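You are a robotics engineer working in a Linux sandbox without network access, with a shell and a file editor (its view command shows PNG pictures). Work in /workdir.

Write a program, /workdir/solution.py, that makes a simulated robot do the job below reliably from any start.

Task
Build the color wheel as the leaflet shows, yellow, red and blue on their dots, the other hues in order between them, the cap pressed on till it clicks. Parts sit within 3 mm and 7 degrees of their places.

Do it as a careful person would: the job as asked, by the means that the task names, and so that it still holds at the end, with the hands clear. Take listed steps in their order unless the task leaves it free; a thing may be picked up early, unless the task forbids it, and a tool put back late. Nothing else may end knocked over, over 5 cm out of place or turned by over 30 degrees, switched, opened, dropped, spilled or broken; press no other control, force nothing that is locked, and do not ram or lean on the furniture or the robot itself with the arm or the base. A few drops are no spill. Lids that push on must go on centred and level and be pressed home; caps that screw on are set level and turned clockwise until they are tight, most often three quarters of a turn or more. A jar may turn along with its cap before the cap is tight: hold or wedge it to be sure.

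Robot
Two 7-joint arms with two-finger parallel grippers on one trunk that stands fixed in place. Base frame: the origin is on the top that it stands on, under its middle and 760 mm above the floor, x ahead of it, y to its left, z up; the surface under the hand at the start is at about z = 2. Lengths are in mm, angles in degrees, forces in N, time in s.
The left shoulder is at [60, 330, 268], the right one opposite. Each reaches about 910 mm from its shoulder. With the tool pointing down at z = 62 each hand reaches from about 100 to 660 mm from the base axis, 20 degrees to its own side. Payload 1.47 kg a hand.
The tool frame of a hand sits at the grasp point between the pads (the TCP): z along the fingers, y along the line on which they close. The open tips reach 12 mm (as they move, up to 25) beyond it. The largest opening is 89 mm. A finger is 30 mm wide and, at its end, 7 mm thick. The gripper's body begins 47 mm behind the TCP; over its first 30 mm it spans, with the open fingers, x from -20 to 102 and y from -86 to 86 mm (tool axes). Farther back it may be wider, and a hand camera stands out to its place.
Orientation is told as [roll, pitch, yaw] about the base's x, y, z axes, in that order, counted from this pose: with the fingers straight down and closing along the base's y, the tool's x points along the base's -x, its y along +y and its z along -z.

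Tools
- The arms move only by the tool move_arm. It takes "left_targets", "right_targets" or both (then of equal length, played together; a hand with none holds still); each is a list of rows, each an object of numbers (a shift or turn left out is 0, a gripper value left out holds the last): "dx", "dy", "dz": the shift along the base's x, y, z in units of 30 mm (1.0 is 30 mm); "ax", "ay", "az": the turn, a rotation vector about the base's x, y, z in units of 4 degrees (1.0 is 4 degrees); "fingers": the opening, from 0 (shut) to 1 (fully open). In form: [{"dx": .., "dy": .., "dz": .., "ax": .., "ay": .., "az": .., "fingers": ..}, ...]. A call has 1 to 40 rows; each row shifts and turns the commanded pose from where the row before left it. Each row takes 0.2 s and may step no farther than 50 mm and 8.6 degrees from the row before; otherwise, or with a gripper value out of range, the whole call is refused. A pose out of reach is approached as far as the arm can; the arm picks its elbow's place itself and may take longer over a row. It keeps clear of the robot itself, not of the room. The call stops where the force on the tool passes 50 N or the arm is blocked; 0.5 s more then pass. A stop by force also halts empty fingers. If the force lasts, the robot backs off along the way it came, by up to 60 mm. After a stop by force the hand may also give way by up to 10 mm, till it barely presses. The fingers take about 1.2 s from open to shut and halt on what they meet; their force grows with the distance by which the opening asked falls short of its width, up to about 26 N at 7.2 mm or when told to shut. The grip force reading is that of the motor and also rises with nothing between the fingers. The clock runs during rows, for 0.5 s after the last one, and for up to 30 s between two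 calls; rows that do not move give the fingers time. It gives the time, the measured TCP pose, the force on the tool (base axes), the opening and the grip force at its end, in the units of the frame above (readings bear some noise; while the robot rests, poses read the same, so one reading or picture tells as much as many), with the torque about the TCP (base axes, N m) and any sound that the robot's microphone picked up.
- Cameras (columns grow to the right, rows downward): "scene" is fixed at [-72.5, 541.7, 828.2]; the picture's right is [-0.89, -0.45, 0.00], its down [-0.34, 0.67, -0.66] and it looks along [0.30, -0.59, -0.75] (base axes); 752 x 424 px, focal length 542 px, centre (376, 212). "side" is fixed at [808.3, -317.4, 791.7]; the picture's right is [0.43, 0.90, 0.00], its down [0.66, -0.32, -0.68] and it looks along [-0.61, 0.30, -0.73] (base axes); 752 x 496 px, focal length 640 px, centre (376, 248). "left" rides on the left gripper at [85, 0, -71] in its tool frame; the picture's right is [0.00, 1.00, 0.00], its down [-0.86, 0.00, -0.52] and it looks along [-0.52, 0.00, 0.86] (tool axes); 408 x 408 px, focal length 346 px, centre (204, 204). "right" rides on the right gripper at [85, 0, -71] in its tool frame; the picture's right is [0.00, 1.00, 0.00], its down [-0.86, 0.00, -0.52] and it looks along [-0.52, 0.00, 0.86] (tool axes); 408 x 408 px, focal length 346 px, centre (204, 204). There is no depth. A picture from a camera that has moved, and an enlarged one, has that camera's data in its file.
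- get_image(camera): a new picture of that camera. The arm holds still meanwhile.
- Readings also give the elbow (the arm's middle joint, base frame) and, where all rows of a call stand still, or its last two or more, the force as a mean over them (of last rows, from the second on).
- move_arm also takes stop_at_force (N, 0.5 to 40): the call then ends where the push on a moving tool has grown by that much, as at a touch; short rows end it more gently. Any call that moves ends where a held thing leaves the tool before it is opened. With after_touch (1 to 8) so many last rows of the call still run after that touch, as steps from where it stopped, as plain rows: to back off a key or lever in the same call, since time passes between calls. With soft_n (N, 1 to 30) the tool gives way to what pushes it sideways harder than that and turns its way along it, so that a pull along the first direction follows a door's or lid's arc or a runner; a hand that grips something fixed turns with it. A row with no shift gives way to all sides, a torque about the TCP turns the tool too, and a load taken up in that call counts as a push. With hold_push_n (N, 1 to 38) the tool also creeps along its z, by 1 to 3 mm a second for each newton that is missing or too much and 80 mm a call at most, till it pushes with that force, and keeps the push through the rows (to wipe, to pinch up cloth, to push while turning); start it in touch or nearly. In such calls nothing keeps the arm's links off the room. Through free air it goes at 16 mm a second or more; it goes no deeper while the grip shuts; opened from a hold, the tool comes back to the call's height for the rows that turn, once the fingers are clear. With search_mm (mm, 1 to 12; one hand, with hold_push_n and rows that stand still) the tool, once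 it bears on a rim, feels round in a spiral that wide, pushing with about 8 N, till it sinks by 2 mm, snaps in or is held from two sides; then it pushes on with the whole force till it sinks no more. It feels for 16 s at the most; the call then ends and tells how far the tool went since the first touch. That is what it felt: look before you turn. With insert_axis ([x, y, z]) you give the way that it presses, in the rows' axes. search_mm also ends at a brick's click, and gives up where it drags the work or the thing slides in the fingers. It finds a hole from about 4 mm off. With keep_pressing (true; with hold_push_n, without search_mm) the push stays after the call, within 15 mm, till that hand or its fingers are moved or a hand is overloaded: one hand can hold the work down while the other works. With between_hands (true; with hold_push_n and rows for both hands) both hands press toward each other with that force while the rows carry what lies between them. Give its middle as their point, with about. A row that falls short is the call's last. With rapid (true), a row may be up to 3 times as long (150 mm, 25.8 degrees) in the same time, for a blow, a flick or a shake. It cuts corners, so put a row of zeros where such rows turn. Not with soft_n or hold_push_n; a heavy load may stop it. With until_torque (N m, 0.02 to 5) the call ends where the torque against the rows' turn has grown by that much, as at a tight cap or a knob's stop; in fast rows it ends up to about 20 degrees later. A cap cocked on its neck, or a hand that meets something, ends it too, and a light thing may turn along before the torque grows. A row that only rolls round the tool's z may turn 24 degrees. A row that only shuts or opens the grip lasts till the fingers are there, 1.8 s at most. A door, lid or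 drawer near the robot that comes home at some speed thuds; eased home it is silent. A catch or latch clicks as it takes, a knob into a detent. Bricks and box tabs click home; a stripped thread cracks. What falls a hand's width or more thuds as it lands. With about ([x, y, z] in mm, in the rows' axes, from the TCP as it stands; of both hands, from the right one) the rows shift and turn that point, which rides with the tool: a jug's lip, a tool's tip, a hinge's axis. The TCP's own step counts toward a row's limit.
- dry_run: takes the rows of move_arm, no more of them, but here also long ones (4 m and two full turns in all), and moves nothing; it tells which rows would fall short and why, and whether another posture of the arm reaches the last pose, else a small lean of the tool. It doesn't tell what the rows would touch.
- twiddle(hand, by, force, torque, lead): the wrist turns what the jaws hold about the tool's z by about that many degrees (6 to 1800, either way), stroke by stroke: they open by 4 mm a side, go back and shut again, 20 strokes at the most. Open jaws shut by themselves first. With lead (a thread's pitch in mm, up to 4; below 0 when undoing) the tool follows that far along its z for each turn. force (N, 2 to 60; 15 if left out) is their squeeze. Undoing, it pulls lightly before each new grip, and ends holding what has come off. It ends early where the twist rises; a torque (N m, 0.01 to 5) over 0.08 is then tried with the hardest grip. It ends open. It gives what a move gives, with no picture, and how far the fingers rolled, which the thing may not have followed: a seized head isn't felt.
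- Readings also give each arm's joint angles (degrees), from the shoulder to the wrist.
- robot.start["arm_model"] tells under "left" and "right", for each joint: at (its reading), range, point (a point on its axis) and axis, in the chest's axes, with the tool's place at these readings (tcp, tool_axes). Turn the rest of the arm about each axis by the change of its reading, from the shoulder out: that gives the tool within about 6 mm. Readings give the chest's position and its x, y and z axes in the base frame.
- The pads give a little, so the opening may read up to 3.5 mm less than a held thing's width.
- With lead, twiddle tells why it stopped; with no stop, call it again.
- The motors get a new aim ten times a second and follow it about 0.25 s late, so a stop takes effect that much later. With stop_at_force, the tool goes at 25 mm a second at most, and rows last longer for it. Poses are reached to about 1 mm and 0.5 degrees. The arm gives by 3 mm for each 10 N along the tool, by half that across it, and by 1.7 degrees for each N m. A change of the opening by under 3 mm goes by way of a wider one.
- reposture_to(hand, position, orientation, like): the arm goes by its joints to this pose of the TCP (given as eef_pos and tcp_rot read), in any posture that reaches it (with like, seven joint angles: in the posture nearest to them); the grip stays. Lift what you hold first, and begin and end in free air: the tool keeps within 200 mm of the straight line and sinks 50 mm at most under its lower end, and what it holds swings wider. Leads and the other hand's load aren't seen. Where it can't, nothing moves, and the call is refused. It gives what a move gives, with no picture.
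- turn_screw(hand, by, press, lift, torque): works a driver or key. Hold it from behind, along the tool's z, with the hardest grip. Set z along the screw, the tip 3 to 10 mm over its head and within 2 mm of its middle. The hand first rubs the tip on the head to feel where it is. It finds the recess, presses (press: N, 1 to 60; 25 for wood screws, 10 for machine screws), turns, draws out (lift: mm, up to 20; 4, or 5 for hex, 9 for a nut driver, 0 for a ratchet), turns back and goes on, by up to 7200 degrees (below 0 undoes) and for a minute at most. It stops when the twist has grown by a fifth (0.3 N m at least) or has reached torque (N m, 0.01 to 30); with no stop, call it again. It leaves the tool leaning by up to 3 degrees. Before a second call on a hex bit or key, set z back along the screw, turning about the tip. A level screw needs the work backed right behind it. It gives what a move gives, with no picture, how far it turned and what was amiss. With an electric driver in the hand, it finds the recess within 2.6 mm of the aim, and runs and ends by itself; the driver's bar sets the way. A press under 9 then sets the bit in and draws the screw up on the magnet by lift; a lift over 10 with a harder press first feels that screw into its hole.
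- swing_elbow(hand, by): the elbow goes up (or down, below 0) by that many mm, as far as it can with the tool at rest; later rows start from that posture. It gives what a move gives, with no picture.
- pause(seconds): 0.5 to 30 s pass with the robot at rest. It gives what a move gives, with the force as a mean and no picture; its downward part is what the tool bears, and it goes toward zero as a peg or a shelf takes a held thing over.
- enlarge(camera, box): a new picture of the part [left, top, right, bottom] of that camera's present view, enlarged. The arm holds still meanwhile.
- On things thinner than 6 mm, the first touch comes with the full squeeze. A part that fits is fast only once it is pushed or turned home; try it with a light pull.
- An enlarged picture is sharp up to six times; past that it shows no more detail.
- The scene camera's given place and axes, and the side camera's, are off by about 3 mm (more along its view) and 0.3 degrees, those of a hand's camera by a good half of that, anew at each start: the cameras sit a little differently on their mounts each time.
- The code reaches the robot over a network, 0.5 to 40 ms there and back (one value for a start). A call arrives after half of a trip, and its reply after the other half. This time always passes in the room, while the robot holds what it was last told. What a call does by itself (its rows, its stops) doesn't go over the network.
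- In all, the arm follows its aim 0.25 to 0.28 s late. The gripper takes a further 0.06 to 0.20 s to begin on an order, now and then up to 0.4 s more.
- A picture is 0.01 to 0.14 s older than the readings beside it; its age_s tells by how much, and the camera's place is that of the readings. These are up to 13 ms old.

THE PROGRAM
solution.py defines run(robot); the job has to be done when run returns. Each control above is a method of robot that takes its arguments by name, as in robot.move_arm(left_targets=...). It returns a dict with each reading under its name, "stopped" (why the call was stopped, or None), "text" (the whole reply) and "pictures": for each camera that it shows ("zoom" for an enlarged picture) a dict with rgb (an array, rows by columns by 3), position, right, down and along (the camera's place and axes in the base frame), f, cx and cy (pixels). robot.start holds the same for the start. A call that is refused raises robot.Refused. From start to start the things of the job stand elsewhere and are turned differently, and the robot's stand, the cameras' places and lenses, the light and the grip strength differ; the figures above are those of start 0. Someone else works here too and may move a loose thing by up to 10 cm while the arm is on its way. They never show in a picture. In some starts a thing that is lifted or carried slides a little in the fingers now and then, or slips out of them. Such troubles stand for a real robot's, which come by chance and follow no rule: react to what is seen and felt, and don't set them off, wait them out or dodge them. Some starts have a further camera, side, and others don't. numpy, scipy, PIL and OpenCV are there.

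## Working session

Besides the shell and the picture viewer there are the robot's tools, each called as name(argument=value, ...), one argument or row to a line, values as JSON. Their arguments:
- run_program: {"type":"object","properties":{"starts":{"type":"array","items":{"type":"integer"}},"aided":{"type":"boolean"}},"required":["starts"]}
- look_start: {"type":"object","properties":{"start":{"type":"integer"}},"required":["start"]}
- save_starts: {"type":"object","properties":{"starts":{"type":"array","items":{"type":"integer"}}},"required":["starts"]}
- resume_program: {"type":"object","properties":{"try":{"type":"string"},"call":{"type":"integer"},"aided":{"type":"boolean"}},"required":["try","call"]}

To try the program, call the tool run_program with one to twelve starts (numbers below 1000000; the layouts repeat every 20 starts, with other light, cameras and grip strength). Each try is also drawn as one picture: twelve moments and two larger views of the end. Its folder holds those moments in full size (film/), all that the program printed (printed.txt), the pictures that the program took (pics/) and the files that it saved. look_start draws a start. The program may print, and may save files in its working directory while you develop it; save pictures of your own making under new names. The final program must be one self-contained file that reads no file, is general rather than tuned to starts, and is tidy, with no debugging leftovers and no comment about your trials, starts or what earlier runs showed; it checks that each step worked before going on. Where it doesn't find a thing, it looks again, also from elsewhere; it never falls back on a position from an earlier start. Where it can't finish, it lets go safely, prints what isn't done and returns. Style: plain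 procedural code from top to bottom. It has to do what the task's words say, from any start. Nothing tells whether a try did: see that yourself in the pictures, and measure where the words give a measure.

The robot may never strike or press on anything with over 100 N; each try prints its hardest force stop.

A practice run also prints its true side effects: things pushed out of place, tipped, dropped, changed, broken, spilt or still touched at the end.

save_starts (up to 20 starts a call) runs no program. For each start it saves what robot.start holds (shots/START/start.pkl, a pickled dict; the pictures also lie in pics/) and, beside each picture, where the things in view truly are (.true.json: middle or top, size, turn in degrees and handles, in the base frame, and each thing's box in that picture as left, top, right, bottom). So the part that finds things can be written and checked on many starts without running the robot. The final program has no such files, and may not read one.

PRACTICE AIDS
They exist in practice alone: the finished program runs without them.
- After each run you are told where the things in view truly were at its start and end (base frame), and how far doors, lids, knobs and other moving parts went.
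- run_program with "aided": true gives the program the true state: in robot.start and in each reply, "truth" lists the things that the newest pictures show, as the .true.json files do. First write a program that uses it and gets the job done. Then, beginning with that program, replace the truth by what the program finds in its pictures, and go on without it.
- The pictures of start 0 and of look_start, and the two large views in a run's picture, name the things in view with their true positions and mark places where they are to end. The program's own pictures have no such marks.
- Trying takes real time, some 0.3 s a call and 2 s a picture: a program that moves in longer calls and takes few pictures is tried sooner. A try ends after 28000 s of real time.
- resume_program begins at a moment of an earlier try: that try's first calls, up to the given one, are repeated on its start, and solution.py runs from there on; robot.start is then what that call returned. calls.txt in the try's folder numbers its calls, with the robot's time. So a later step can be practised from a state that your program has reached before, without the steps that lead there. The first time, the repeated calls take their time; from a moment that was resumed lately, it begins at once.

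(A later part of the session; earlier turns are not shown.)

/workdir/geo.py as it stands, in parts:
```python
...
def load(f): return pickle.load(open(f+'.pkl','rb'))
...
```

```bash
cd /workdir; ls; cat geo.py; cat lib1.py
```

```text
geo.py
kin.py
lib0.py
lib1.py
mont.py
mont2.py
pics
runs
shots
solution.py
start0
t1.py
t2.py
t3.py
t4.py
t5.py
v
import numpy as np, cv2, pickle
from scipy.spatial.transform import Rotation as Rot
from scipy.optimize import least_squares
def load(f): return pickle.load(open(f+'.pkl','rb'))
def cam(p,cal=np.zeros(6)):
    R=np.array([p['right'],p['down'],p['along']]).T
    u,_,v=np.linalg.svd(R); R=u@v
    return R@Rot.from_rotvec(cal[3:6],degrees=True).as_matrix(), p['position']+R@cal[:3]
def proj(p,X,cal=np.zeros(6)):
    R,c=cam(p,cal); q=(np.atleast_2d(X)-c)@R
    return np.c_[p['f']*q[:,0]/q[:,2]+p['cx']-.5,p['f']*q[:,1]/q[:,2]+p['cy']-.5]
def back(p,uv,z,cal=np.zeros(6)):
    R,c=cam(p,cal); uv=np.atleast_2d(uv)
    d=np.c_[(uv[:,0]+.5-p['cx'])/p['f'],(uv[:,1]+.5-p['cy'])/p['f'],np.ones(len(uv))]@R.T
    return c+d*((z-c[2])/d[:,2])[:,None]
def ortho(p,ctr,z,half,res,cal=np.zeros(6)):
    g=np.arange(-half,half+1e-6,res); X,Y=np.meshgrid(-g,-g,indexing='ij')
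    uv=proj(p,np.c_[ctr[0]+X.ravel(),ctr[1]+Y.ravel(),np.full(X.size,z)],cal).astype(np.float32).reshape(X.shape+(2,))
    return cv2.remap(p['rgb'],uv[...,0],uv[...,1],cv2.INTER_CUBIC)
import numpy as np, cv2, pickle, time
from scipy.spatial.transform import Rotation as Rot
DOWN=np.diag([-1.,1.,-1.])
W={}
def frame(R=np.eye(3),p=(0,0,0)):
    T=np.eye(4);T[:3,:3]=R;T[:3,3]=p;return T
def note(r):
    if 'left_eef_pos' in r: W['r']=r
    return r
def tool(h):
    r=W['r']; return frame(Rot.from_euler('xyz',r[h+'_tcp_rot'],degrees=True).as_matrix()@DOWN,r[h+'_eef_pos'])
def chain(h,q):
    m=W['arm'][h]; n=len(q); R=np.tile(np.eye(3),(n,1,1)); t=np.tile(W['chest'],(n,1)); P=[];A=[]
    for j,(p,a) in enumerate(zip(np.array(m['point']),np.array(m['axis']))):
        a=a/np.linalg.norm(a); P.append(R@p+t); A.append(R@a)
        K=np.cross(np.eye(3),a); d=np.radians(q[:,j]-m['at'][j])[:,None,None]
        R=R@(np.eye(3)+np.sin(d)*K+(1-np.cos(d))*(K@K)); t=P[-1]-R@p
    T=np.tile(np.eye(4),(n,1,1)); T[:,:3,:3]=R@np.array(m['tool_axes']).T; T[:,:3,3]=R@m['tcp']+t
    return T,np.stack(P,1),np.stack(A,1)
def solve(h,T):
    m=W['arm'][h]; s=np.array(m['point'][0])+W['chest']; n=len(T)
    w=T[:,:3,3]-245*T[:,:3,2]-s; q=np.tile([0,-10.,0,135,0,55,0],(n,1))
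    q[:,0]=np.degrees(np.arctan2(w[:,1],w[:,0]))*np.sign(m['axis'][0][2])
    F,P,A=chain(h,q); q[:,6]=np.degrees(np.arctan2((np.cross(F[:,:3,0],T[:,:3,0])*A[:,6]).sum(1),(F[:,:3,0]*T[:,:3,0]).sum(1)))
    use=[0,1,3,4,5,6]
    for i in range(14):
        F,P,A=chain(h,q)
        e=np.c_[T[:,:3,3]-F[:,:3,3],200*Rot.from_matrix(T[:,:3,:3]@F[:,:3,:3].transpose(0,2,1)).as_rotvec()]
        J=np.concatenate([np.cross(A,F[:,None,:3,3]-P),200*A],2)[:,use]
        d=np.degrees(np.linalg.solve(J@J.transpose(0,2,1)+30*np.eye(6),J@e[...,None]))[...,0]
        q[:,use]+=d*np.minimum(1,25/(np.abs(d).max(1,keepdims=True)+1e-9))
    q[:,6]=(q[:,6]+180)%360-180
    return q,np.linalg.norm(e,axis=1)
def rows(path,T0,step=40,turn=8,fingers=None):
    out=[]
    for T in path:
        d=T[:3,3]-T0[:3,3]; rv=Rot.from_matrix(T[:3,:3]@T0[:3,:3].T).as_rotvec(degrees=True)
        n=int(max(1,np.ceil(np.linalg.norm(d)/step),np.ceil(np.linalg.norm(rv)/turn)))
        row=dict(zip(['dx','dy','dz','ax','ay','az'],[float(x) for x in np.r_[d/n/30,rv/n/4]]))
        if fingers is not None: row['fingers']=fingers
        out+=[dict(row) for _ in range(n)]; T0=T
    return out
def jpath(h,T):
    q0=np.array(W['r'][h+'_joint angles']); q1,e=solve(h,T[None]); q1=q1[0]; T0=tool(h)
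    n=int(max(np.abs(q1-q0).max()/7,np.linalg.norm(T[:3,3]-T0[:3,3])/35))+1
    s=np.arange(1,n+1)/n; F=chain(h,q0+s[:,None]*(q1-q0))[0]; F[:,2,3]=T0[2,3]+s*(T[2,3]-T0[2,3]); F[-1]=T
    return F,q1,e[0]
def go(robot,h,T,fingers=None,still=1):
    F,q1,e=jpath(h,T); rs=rows(F,tool(h),48,8.5,fingers)+[{'dx':0}]*still
    for i in range(0,len(rs),40): r=note(robot.move_arm(**{h+'_targets':rs[i:i+40]}))
    print(h,T[:3,3].round(),'err',(tool(h)[:3,3]-T[:3,3]).round(1),'q',q1.round(),round(e,1),'got',np.round(r[h+'_joint angles']),r['stopped'],r['t'],len(rs),[l for l in r['text'].split('\n') if 'reach' in l],file=open('log.txt','a'))
    return r
def campose(P,dist,yaw,off):
    R=Rot.from_euler('xyz',[0,31.2-off,yaw],degrees=True).as_matrix()@DOWN
    return frame(R,np.array(P)-dist*(R@[-.518,0,.8554])-R@[85,0,-71])
def save(name,pic,h=None):
    pic=dict(pic)
    if h: pic['hand']=h; pic['tool']=tool(h); pic['width']=W['r'][h+'_width']; pic['r']={k:v for k,v in W['r'].items() if k not in('pictures',)}
    cv2.imwrite(name+'.png',pic['rgb'][:,:,::-1]); pickle.dump(pic,open(name+'.pkl','wb'))
def shot(robot,h,name):
    r=robot.get_image(camera=h); note(r); pic=r['pictures'][h]; pic['truth']=r.get('truth'); save(name,pic,h); W['pic']=pic; return pic
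def zoom(robot,h,P,half,name):
    pic=W['pic']; d=np.array(P)-pic['position']; z=d@pic['along']
    u=pic['cx']+pic['f']*d@pic['right']/z; v=pic['cy']+pic['f']*d@pic['down']/z
    u=int(np.clip(u,half,408-half)); v=int(np.clip(v,half,408-half))
    r=robot.enlarge(camera=h,box=[u-half,v-half,u+half,v+half]); save(name,r['pictures']['zoom'],h)
def begin(robot):
    note(robot.start); W['arm']=robot.start['arm_model']; W['chest']=np.array(robot.start['chest position'])
def pose(p,yaw,pitch=0): return frame(Rot.from_euler('xyz',[0,pitch,yaw],degrees=True).as_matrix()@DOWN,p)
np.set_printoptions(suppress=True,linewidth=200)
```

```bash
cd /workdir; cat mont.py mont2.py; cat t5.py; tail -n 60 solution.py; ls runs; ls runs/008_start0
```

```text
import sys,cv2,numpy as np
# mont.py out cols scale flip files...
out,cols,sc,flip=sys.argv[1],int(sys.argv[2]),float(sys.argv[3]),int(sys.argv[4])
ims=[]
for f in sys.argv[5:]:
    im=cv2.imread(f)
    if flip&1: im=im[::-1,::-1]
    if flip&2: im=(255*(im/255.)**0.7).astype(np.uint8)
    im=cv2.resize(im,None,fx=sc,fy=sc,interpolation=cv2.INTER_CUBIC if sc>1 else cv2.INTER_AREA)
    cv2.putText(im,f.split('/')[-1][:-4],(4,14),0,.45,(0,255,255),1)
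    ims.append(im)
H=max(i.shape[0] for i in ims);W=max(i.shape[1] for i in ims)
n=-(-len(ims)//cols)
m=np.zeros((n*H,cols*W,3),np.uint8)
for k,i in enumerate(ims): m[k//cols*H:k//cols*H+i.shape[0],k%cols*W:k%cols*W+i.shape[1]]=i
cv2.imwrite(out,m)
import sys,cv2,numpy as np,glob
# mont2.py out cols scale name dirs...
out,cols,sc,names=sys.argv[1],int(sys.argv[2]),float(sys.argv[3]),sys.argv[4].split(',')
ims=[]
for d in sys.argv[5:]:
  for name in names:
    im=cv2.imread(f'{d}/{name}.png')
    if im is None: continue
    im=cv2.resize(im,None,fx=sc,fy=sc,interpolation=cv2.INTER_CUBIC if sc>1 else cv2.INTER_AREA)
    cv2.putText(im,d.split('start')[-1]+' '+name,(4,14),0,.45,(0,255,255),1); ims.append(im)
H=max(i.shape[0] for i in ims);W=max(i.shape[1] for i in ims)
m=np.zeros((-(-len(ims)//cols)*H,cols*W,3),np.uint8)
for k,i in enumerate(ims): m[k//cols*H:k//cols*H+i.shape[0],k%cols*W:k%cols*W+i.shape[1]]=i
cv2.imwrite(out,m)
from geo import *
import glob,itertools,time
sift=cv2.SIFT_create(contrastThreshold=.015)
for d in sorted(glob.glob('runs/00[789]*'))[::3]:
    t0=time.time()
    st=pickle.load(open('shots/%s/start.pkl'%d.split('start')[1],'rb'))['pictures']
    P=[load(d+'/'+n) for n in ('sr00','sr01','sr10','sr11','sl00','sl01')]+[st['right'],st['left']]
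    K=[]
    for p in P:
        g=cv2.resize(cv2.cvtColor(p['rgb'],cv2.COLOR_RGB2GRAY),None,fx=2,fy=2,interpolation=cv2.INTER_CUBIC)
        k,de=sift.detectAndCompute(g,None); uv=np.array([x.pt for x in k])/2-.25
        R,c=cam(p); r=np.c_[(uv+.5-204)/p['f'],np.ones(len(uv))]@R.T; K.append((c,r/np.linalg.norm(r,axis=1,keepdims=True),de))
    X=[]
    for (c,r,de),(c2,r2,de2) in itertools.combinations(K,2):
        m=[a for a,b in cv2.BFMatcher().knnMatch(de,de2,k=2) if a.distance<.8*b.distance]
        a=r[[x.queryIdx for x in m]]; b=r2[[x.trainIdx for x in m]]; n=np.cross(a,b); nn=(n*n).sum(1)
        s=(np.cross(c2-c,b)*n).sum(1)/nn; t=(np.cross(c2-c,a)*n).sum(1)/nn
        A=c+a*s[:,None];B=c2+b*t[:,None]; ok=(np.linalg.norm(A-B,axis=1)<4)&(s>100)&(t>100)&(nn>.02)&(s<700)
        X.append((A+B)[ok]/2)
    X=np.concatenate(X); X=X[X[:,2]>40]
    rng=np.random.default_rng(0); best=[]
    for i in range(500):
        a,b,c=X[rng.choice(len(X),3,replace=False)]; n=np.cross(b-a,c-a); n/=np.linalg.norm(n)+1e-9
        if abs(n[2])>.8: continue
        inl=X[np.abs((X-a)@n)<4]
        if len(inl)>len(best): best=inl
    c=best.mean(0); n=np.linalg.svd(best-c,full_matrices=False)[2][2]
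    print(d,len(X),len(best),n.round(2),'x at z=0',((c@n-n[1]*c[1])/n[0]).round(),np.percentile(best[:,1],[0,2,98,100]).round(),np.percentile(best[:,2],[0,2,98,100]).round(),round(time.time()-t0,1))
p=load('runs/002_start0/leaf'); 
def onplane(p,uv,n=np.array([.906,0,-.423]),x0=378):
    R,c=cam(p); r=np.r_[(np.array(uv)+.5-204)/p['f'],1]@R.T; return (c+r*((np.array([x0,0,0])-c)@n/(r@n))).round()
print([onplane(p,407-np.array(u)/1.3) for u in ((52,505),(90,92),(530,92))])
    for i in range(0,len(rs),40): r=note(robot.move_arm(**{h+'_targets':rs[i:i+40]}))
    print(h,T[:3,3].round(),'err',(tool(h)[:3,3]-T[:3,3]).round(1),'q',q1.round(),round(e,1),'got',np.round(r[h+'_joint angles']),r['stopped'],r['t'],len(rs),[l for l in r['text'].split('\n') if 'reach' in l],file=open('log.txt','a'))
    return r
def campose(P,dist,yaw,off):
    R=Rot.from_euler('xyz',[0,31.2-off,yaw],degrees=True).as_matrix()@DOWN
    return frame(R,np.array(P)-dist*(R@[-.518,0,.8554])-R@[85,0,-71])
def save(name,pic,h=None):
    pic=dict(pic)
    if h: pic['hand']=h; pic['tool']=tool(h); pic['width']=W['r'][h+'_width']; pic['r']={k:v for k,v in W['r'].items() if k not in('pictures',)}
    cv2.imwrite(name+'.png',pic['rgb'][:,:,::-1]); pickle.dump(pic,open(name+'.pkl','wb'))
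def shot(robot,h,name):
    r=robot.get_image(camera=h); note(r); pic=r['pictures'][h]; pic['truth']=r.get('truth'); save(name,pic,h); W['pic']=pic; return pic
def zoom(robot,h,P,half,name):
    pic=W['pic']; d=np.array(P)-pic['position']; z=d@pic['along']
    u=pic['cx']+pic['f']*d@pic['right']/z; v=pic['cy']+pic['f']*d@pic['down']/z
    u=int(np.clip(u,half,408-half)); v=int(np.clip(v,half,408-half))
    r=robot.enlarge(camera=h,box=[u-half,v-half,u+half,v+half]); save(name,r['pictures']['zoom'],h)
def begin(robot):
    note(robot.start); W['arm']=robot.start['arm_model']; W['chest']=np.array(robot.start['chest position'])
def pose(p,yaw,pitch=0): return frame(Rot.from_euler('xyz',[0,pitch,yaw],degrees=True).as_matrix()@DOWN,p)
np.set_printoptions(suppress=True,linewidth=200)
HP=np.array([[x,y,z] for x,y,z in [(15,50,15),(15,-50,15),(-15,50,15),(-15,-50,15),(0,88,-65),(0,-88,-65),(111,15,-80),(111,-15,-80),(99,0,-64),(-60,22,-80),(-60,-22,-80),(37,53,-150),(-37,53,-150),(37,-53,-150),(-37,-53,-150),(45,0,-260),(-45,0,-260),(0,45,-260),(0,-45,-260)]],float)
def safe(F):
    X=np.einsum('nij,pj->npi',F[:,:3,:3],HP)+F[:,None,:3,3]
    bad=((X[...,0]>355+.35*X[...,2])&(X[...,2]<265))|(X[...,2]<75)
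    for c in ((60,330),(60,-330),(0,0)): bad|=np.hypot(X[...,0]-c[0],X[...,1]-c[1])<85
    return ~bad.any(1)
def look(robot,h,P,dist,offs,name,avoid=None):
    T=np.array([campose(P,dist,y,o) for y in range(0,360,15) for o in offs]); q,e=solve(h,T)
    ok=(e<1)&(np.abs(q[:,6])<145)&(q[:,3]<170)&(q[:,3]>45)&(q[:,5]>22)&(np.abs(q[:,4])<75)&(q[:,1]>-75)&safe(T)
    c=np.abs(q-W['r'][h+'_joint angles'])@[1,1,0,1,1,1,.4]+.5*np.abs(q[:,4])
    al=T[:,:3,:3]@[-.518,0,.8554]
    if avoid is not None: ok&=al@avoid<np.cos(np.radians(25))
    for i in np.argsort(c):
        if ok[i] and safe(jpath(h,T[i])[0]).all():
            go(robot,h,T[i],still=0); shot(robot,h,name); return al[i]
    print('NO VIEW',name)
def up(robot,h):
    if abs(W['r'][h+'_joint angles'][2])>12: r=note(robot.swing_elbow(hand=h,by=300))
def run(robot):
    begin(robot)
    tr={t['name']:t for t in robot.start['truth']}
    for h,s in (('right',-1),('left',1)):
        T=tool(h); T[2,3]=max(T[2,3],330); go(robot,h,T,still=0)
        go(robot,h,pose([330,s*330,330],s*90),still=0); up(robot,h)
    for h,s in (('right',-1),('left',1)):
        for k,y in enumerate((130,400)):
            a=look(robot,h,[260,s*y,10],400,[0,10],'s%s%d0'%(h[0],k))
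            look(robot,h,[260,s*y,10],400,[20,31],'s%s%d1'%(h[0],k),a)
        up(robot,h)
        if h=='right':
            b=np.array(tr['color wheel base']['centre'],float)
            ys=np.median([t['centre'][1] for n,t in tr.items() if 'tile' in n]) -590
            a=look(robot,h,[265,ys-10,15],240,[0,10],'r0'); look(robot,h,[265,ys-10,15],230,[31,40],'r1',a)
            a=look(robot,h,b,230,[0,10],'br0'); look(robot,h,b,220,[31,40],'br1',a)
        else:
            c=np.mean([t['centre'] for n,t in tr.items() if 'tile' in n],0)
            a=look(robot,h,c,270,[0,10],'l0'); look(robot,h,c,260,[31,40],'l1',a)
            a=look(robot,h,b,230,[0,10],'bl0'); look(robot,h,b,220,[31,40],'bl1',a)
        if h=='right': go(robot,h,pose([300,-400,300],-90),still=0)
002_start0
003_start0
004_start3
005_start6
006_start6
007_start10
007_start17
008_start0
008_start1
008_start11
008_start12
008_start2
008_start4
008_start5
008_start6
008_start7
009_start13
009_start14
009_start15
009_start16
009_start18
009_start19
009_start3
009_start8
009_start9
bl0.pkl
bl0.png
bl1.pkl
bl1.png
br0.pkl
br0.png
br1.pkl
br1.png
calls.txt
film
film.png
l0.pkl
l0.png
l1.pkl
l1.png
log.txt
pics
printed.txt
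r0.pkl
r0.png
r1.pkl
r1.png
sl00.pkl
sl00.png
sl01.pkl
sl01.png
sl10.pkl
sl10.png
sl11.pkl
sl11.png
solution.py
sr00.pkl
sr00.png
sr01.pkl
sr01.png
sr10.pkl
sr10.png
sr11.pkl
sr11.png
```

View /workdir/start0/pics/000_side.png

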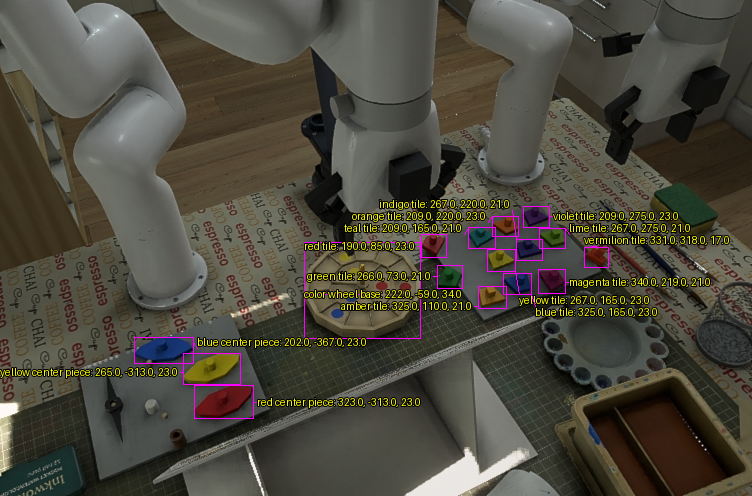

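```bash
cd /workdir; python mont2.py v/a.png 4 1.0 r0,r1,br0,br1,l0,l1,sr00,sr01,sr10,sr11,sl00,sl10 runs/008_start0; python - <<E
from geo import *
p=load('runs/008_start0/r0')
for t in p['truth']: print(t)
print(p.keys()); print(p['r'])
E
```

```text
{'name': 'color wheel base', 'centre': [222.0, -59.0, 34.0], 'size': [179.0, 179.0, 65.0], 'yaw': 90.0, 'tilt': 1, 'foot_top_z': [-1.0, 68.0]}
{'name': 'yellow tile', 'centre': [267.0, 165.0, 23.0], 'size': [40.0, 30.0, 25.0], 'yaw': -90.0, 'tilt': 0, 'foot_top_z': [10.0, 35.0]}
{'name': 'amber tile', 'centre': [325.0, 110.0, 21.0], 'size': [40.0, 30.0, 22.0], 'yaw': -98.0, 'tilt': 0, 'foot_top_z': [10.0, 32.0]}
{'name': 'orange tile', 'centre': [209.0, 220.0, 23.0], 'size': [40.0, 30.0, 25.0], 'yaw': 90.0, 'tilt': 0, 'foot_top_z': [10.0, 35.0]}
{'name': 'vermilion tile', 'centre': [331.0, 318.0, 17.0], 'size': [40.0, 30.0, 22.0], 'yaw': 115.0, 'tilt': 24, 'foot_top_z': [-3.0, 37.0]}
{'name': 'red tile', 'centre': [190.0, 85.0, 23.0], 'size': [40.0, 30.0, 25.0], 'yaw': -52.0, 'tilt': 0, 'foot_top_z': [10.0, 35.0]}
{'name': 'magenta tile', 'centre': [340.0, 219.0, 21.0], 'size': [40.0, 30.0, 22.0], 'yaw': 173.0, 'tilt': 0, 'foot_top_z': [10.0, 32.0]}
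{'name': 'violet tile', 'centre': [209.0, 275.0, 23.0], 'size': [40.0, 30.0, 25.0], 'yaw': -90.0, 'tilt': 0, 'foot_top_z': [10.0, 35.0]}
{'name': 'indigo tile', 'centre': [267.0, 220.0, 21.0], 'size': [40.0, 30.0, 22.0], 'yaw': -98.0, 'tilt': 0, 'foot_top_z': [10.0, 32.0]}
{'name': 'blue tile', 'centre': [325.0, 165.0, 23.0], 'size': [40.0, 30.0, 25.0], 'yaw': 80.0, 'tilt': 0, 'foot_top_z': [10.0, 35.0]}
{'name': 'teal tile', 'centre': [209.0, 165.0, 21.0], 'size': [40.0, 30.0, 22.0], 'yaw': -80.0, 'tilt': 0, 'foot_top_z': [10.0, 32.0]}
{'name': 'green tile', 'centre': [266.0, 73.0, 21.0], 'size': [40.0, 30.0, 25.0], 'yaw': 126.0, 'tilt': 16, 'foot_top_z': [2.0, 40.0]}
{'name': 'lime tile', 'centre': [267.0, 275.0, 21.0], 'size': [40.0, 30.0, 22.0], 'yaw': 80.0, 'tilt': 0, 'foot_top_z': [10.0, 32.0]}
{'name': 'yellow center piece', 'centre': [265.0, -313.0, 23.0], 'size': [82.0, 37.0, 25.0], 'yaw': -90.0, 'tilt': 0, 'foot_top_z': [10.0, 35.0]}
{'name': 'red center piece', 'centre': [323.0, -313.0, 23.0], 'size': [82.0, 37.0, 25.0], 'yaw': -90.0, 'tilt': 0, 'foot_top_z': [10.0, 35.0]}
{'name': 'blue center piece', 'centre': [202.0, -367.0, 23.0], 'size': [82.0, 37.0, 25.0], 'yaw': 71.0, 'tilt': 0, 'foot_top_z': [10.0, 35.0]}
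dict_keys(['position', 'right', 'down', 'along', 'f', 'cx', 'cy', 'age_s', 'rgb', 'truth', 'hand', 'tool', 'width', 'r'])
{'stopped': None, 'text': "t: 30.0\nleft_eef_pos: [328.8, 330.0, 330.2]\nleft_tcp_rot: [-0.3, 0.0, 89.8]\nleft_contact_force: [-0.2, 0.1, -0.7]\nleft_ft_torque: [0.01, 0.03, -0.04]\nleft_width: 88.7\nleft_gripper_force: 0.1\nleft_joint angles: [15.0, -42.4, -9.9, 135.3, -6.7, 86.5, -82.1]\nleft_elbow: [-90.4, 381.0, 521.4]\nright_eef_pos: [271.9, -399.9, 154.2]\nright_tcp_rot: [0.2, 21.5, 45.2]\nright_contact_force: [-0.1, 0.2, 0.1]\nright_ft_torque: [-0.02, 0.02, -0.01]\nright_width: 88.8\nright_gripper_force: 0.0\nright_joint angles: [-39.2, -41.7, 35.8, 159.9, 5.2, 68.0, 119.1]\nright_elbow: [-51.1, -205.5, 512.2]\nright joints allow a turn about the tool's z of: [110.0, -360.0]\nchest position: [-0.1, 0.1, 268.2]\nchest axes: [[1.0, 0.0, 0.0], [0.0, 1.0, 0.0], [0.0, 0.0, 1.0]]", 't': 30.0, 'left_eef_pos': [328.8, 330.0, 330.2], 'left_tcp_rot': [-0.3, 0.0, 89.8], 'left_contact_force': [-0.2, 0.1, -0.7], 'left_ft_torque': [0.01, 0.03, -0.04], 'left_width': 88.7, 'left_gripper_force': 0.1, 'left_joint angles': [15.0, -42.4, -9.9, 135.3, -6.7, 86.5, -82.1], 'left_elbow': [-90.4, 381.0, 521.4], 'right_eef_pos': [271.9, -399.9, 154.2], 'right_tcp_rot': [0.2, 21.5, 45.2], 'right_contact_force': [-0.1, 0.2, 0.1], 'right_ft_torque': [-0.02, 0.02, -0.01], 'right_width': 88.8, 'right_gripper_force': 0.0, 'right_joint angles': [-39.2, -41.7, 35.8, 159.9, 5.2, 68.0, 119.1], 'right_elbow': [-51.1, -205.5, 512.2], "right joints allow a turn about the tool's z of": [110.0, -360.0], 'chest position': [-0.1, 0.1, 268.2], 'chest axes': [[1.0, 0.0, 0.0], [0.0, 1.0, 0.0], [0.0, 0.0, 1.0]], 'truth': [{'name': 'color wheel base', 'centre': [222.0, -59.0, 34.0], 'size':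 [179.0, 179.0, 65.0], 'yaw': 90.0, 'tilt': 1, 'foot_top_z': [-1.0, 68.0]}, {'name': 'yellow tile', 'centre': [267.0, 165.0, 23.0], 'size': [40.0, 30.0, 25.0], 'yaw': -90.0, 'tilt': 0, 'foot_top_z': [10.0, 35.0]}, {'name': 'amber tile', 'centre': [325.0, 110.0, 21.0], 'size': [40.0, 30.0, 22.0], 'yaw': -98.0, 'tilt': 0, 'foot_top_z': [10.0, 32.0]}, {'name': 'orange tile', 'centre': [209.0, 220.0, 23.0], 'size': [40.0, 30.0, 25.0], 'yaw': 90.0, 'tilt': 0, 'foot_top_z': [10.0, 35.0]}, {'name': 'vermilion tile', 'centre': [331.0, 318.0, 17.0], 'size': [40.0, 30.0, 22.0], 'yaw': 115.0, 'tilt': 24, 'foot_top_z': [-3.0, 37.0]}, {'name': 'red tile', 'centre': [190.0, 85.0, 23.0], 'size': [40.0, 30.0, 25.0], 'yaw': -52.0, 'tilt': 0, 'foot_top_z': [10.0, 35.0]}, {'name': 'magenta tile', 'centre': [340.0, 219.0, 21.0], 'size': [40.0, 30.0, 22.0], 'yaw': 173.0, 'tilt': 0, 'foot_top_z': [10.0, 32.0]}, {'name': 'violet tile', 'centre': [209.0, 275.0, 23.0], 'size': [40.0, 30.0, 25.0], 'yaw': -90.0, 'tilt': 0, 'foot_top_z': [10.0, 35.0]}, {'name': 'indigo tile', 'centre': [267.0, 220.0, 21.0], 'size': [40.0, 30.0, 22.0], 'yaw': -98.0, 'tilt': 0, 'foot_top_z': [10.0, 32.0]}, {'name': 'blue tile', 'centre': [325.0, 165.0, 23.0], 'size': [40.0, 30.0, 25.0], 'yaw': 80.0, 'tilt': 0, 'foot_top_z': [10.0, 35.0]}, {'name': 'teal tile', 'centre': [209.0, 165.0, 21.0], 'size': [40.0, 30.0, 22.0], 'yaw': -80.0, 'tilt': 0, 'foot_top_z': [10.0, 32.0]}, {'name': 'green tile', 'centre': [266.0, 73.0, 21.0], 'size': [40.0, 30.0, 25.0], 'yaw': 126.0, 'tilt': 16, 'foot_top_z': [2.0, 40.0]}, {'name': 'lime tile', 'centre': [267.0, 275.0, 21.0], 'size': [40.0, 30.0, 22.0], 'yaw': 80.0, 'tilt': 0, 'foot_top_z': [10.0, 32.0]}, {'name': 'yellow center piece', 'centre': [265.0, -313.0, 23.0], 'size': [82.0,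 37.0, 25.0], 'yaw': -90.0, 'tilt': 0, 'foot_top_z': [10.0, 35.0]}, {'name': 'red center piece', 'centre': [323.0, -313.0, 23.0], 'size': [82.0, 37.0, 25.0], 'yaw': -90.0, 'tilt': 0, 'foot_top_z': [10.0, 35.0]}, {'name': 'blue center piece', 'centre': [202.0, -367.0, 23.0], 'size': [82.0, 37.0, 25.0], 'yaw': 71.0, 'tilt': 0, 'foot_top_z': [10.0, 35.0]}]}
```

View /workdir/v/a.png

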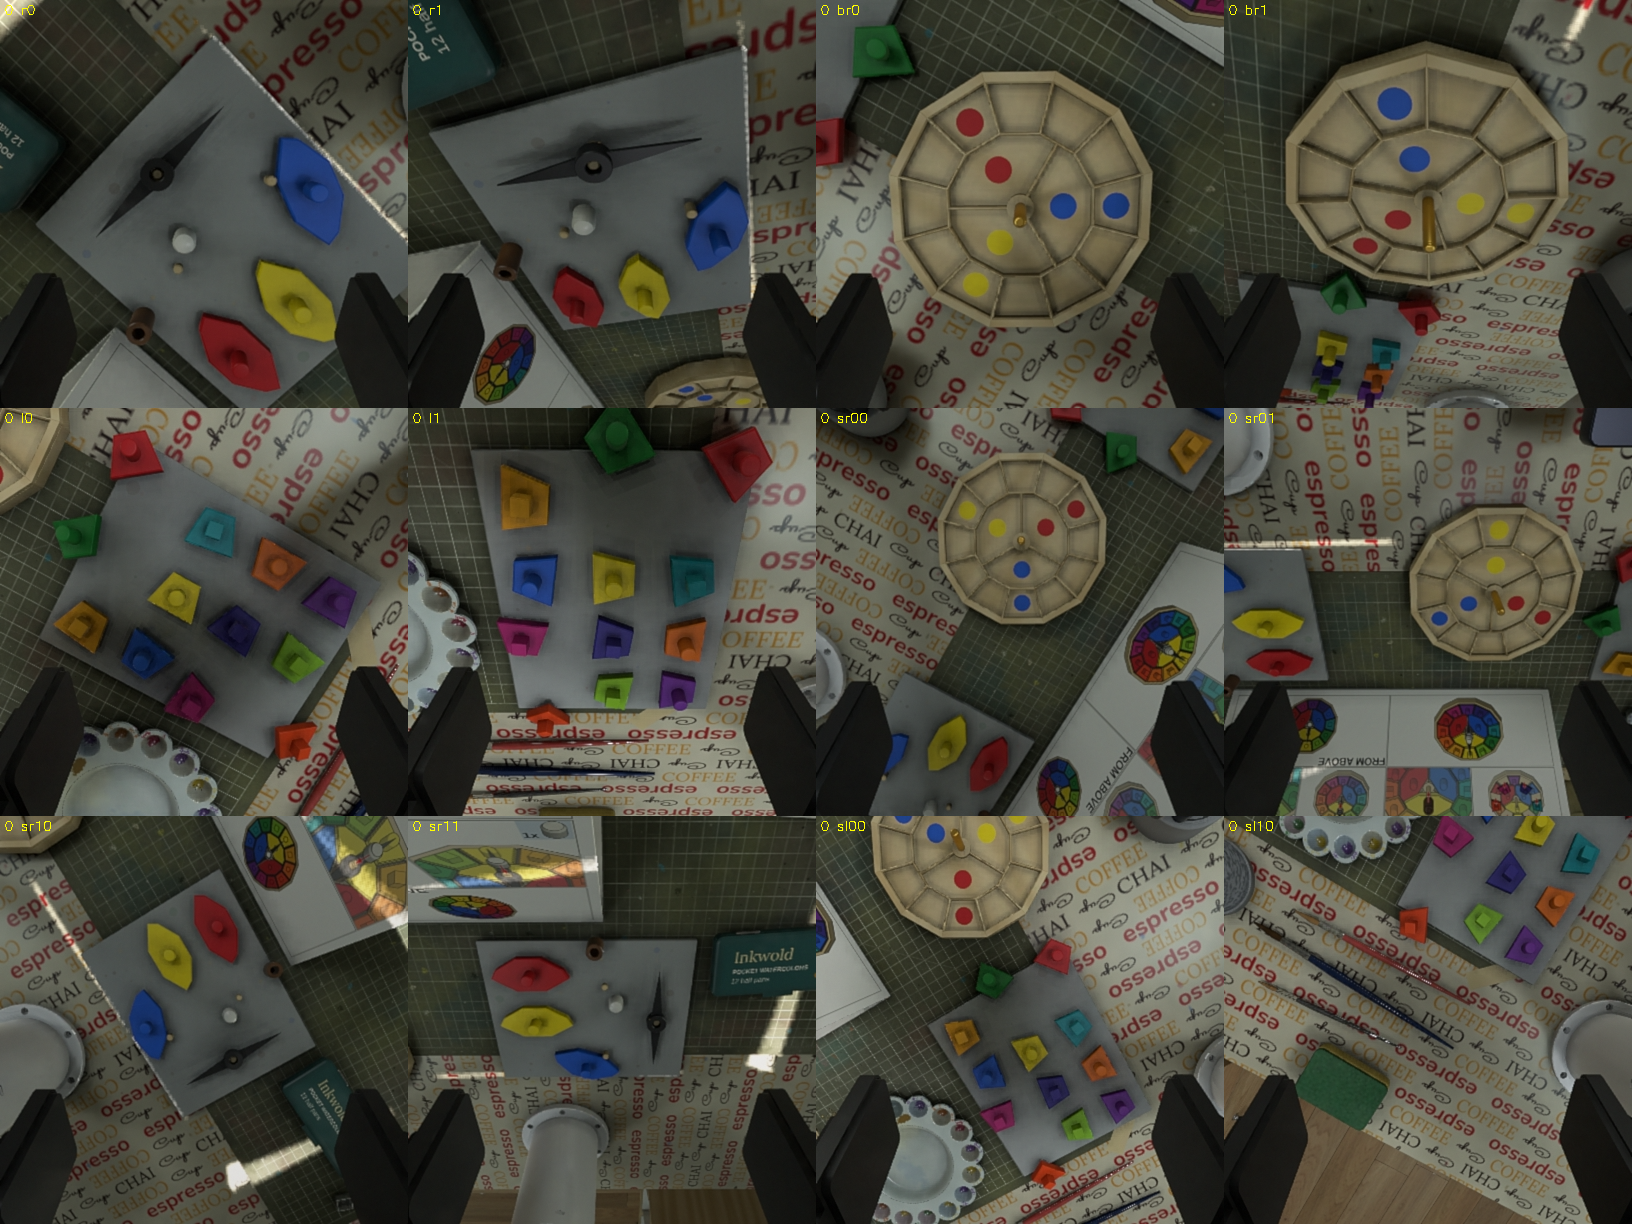

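```bash
cd /workdir; ls runs/004_start3/*.png | xargs -n1 basename | tr '\n' ' '; d=runs/004_start3; python mont.py v/a.png 4 1.0 2 $d/tilY0.png $d/tilY1.png $d/tilI0.png $d/tilI1.png $d/cenz0.png $d/cenz1.png $d/sm0.png $d/sm1.png $d/sm2.png $d/sm3.png $d/near0.png $d/hub0.png
```

```text
base0.png base1.png base2.png base3.png base4.png base5.png base6.png cen0.png cen1.png cen2.png cen3.png cenz0.png cenz1.png cenz2.png cenz3.png far0.png far1.png far6.png film.png hub0.png hub1.png hub6.png lft0.png lft1.png lft6.png near0.png near1.png near6.png pin0.png pin1.png pin6.png sm0.png sm1.png sm2.png sm3.png til0.png til1.png til2.png til3.png tilI0.png tilI1.png tilI2.png tilI3.png tilY0.png tilY1.png tilY2.png tilY3.png 
```

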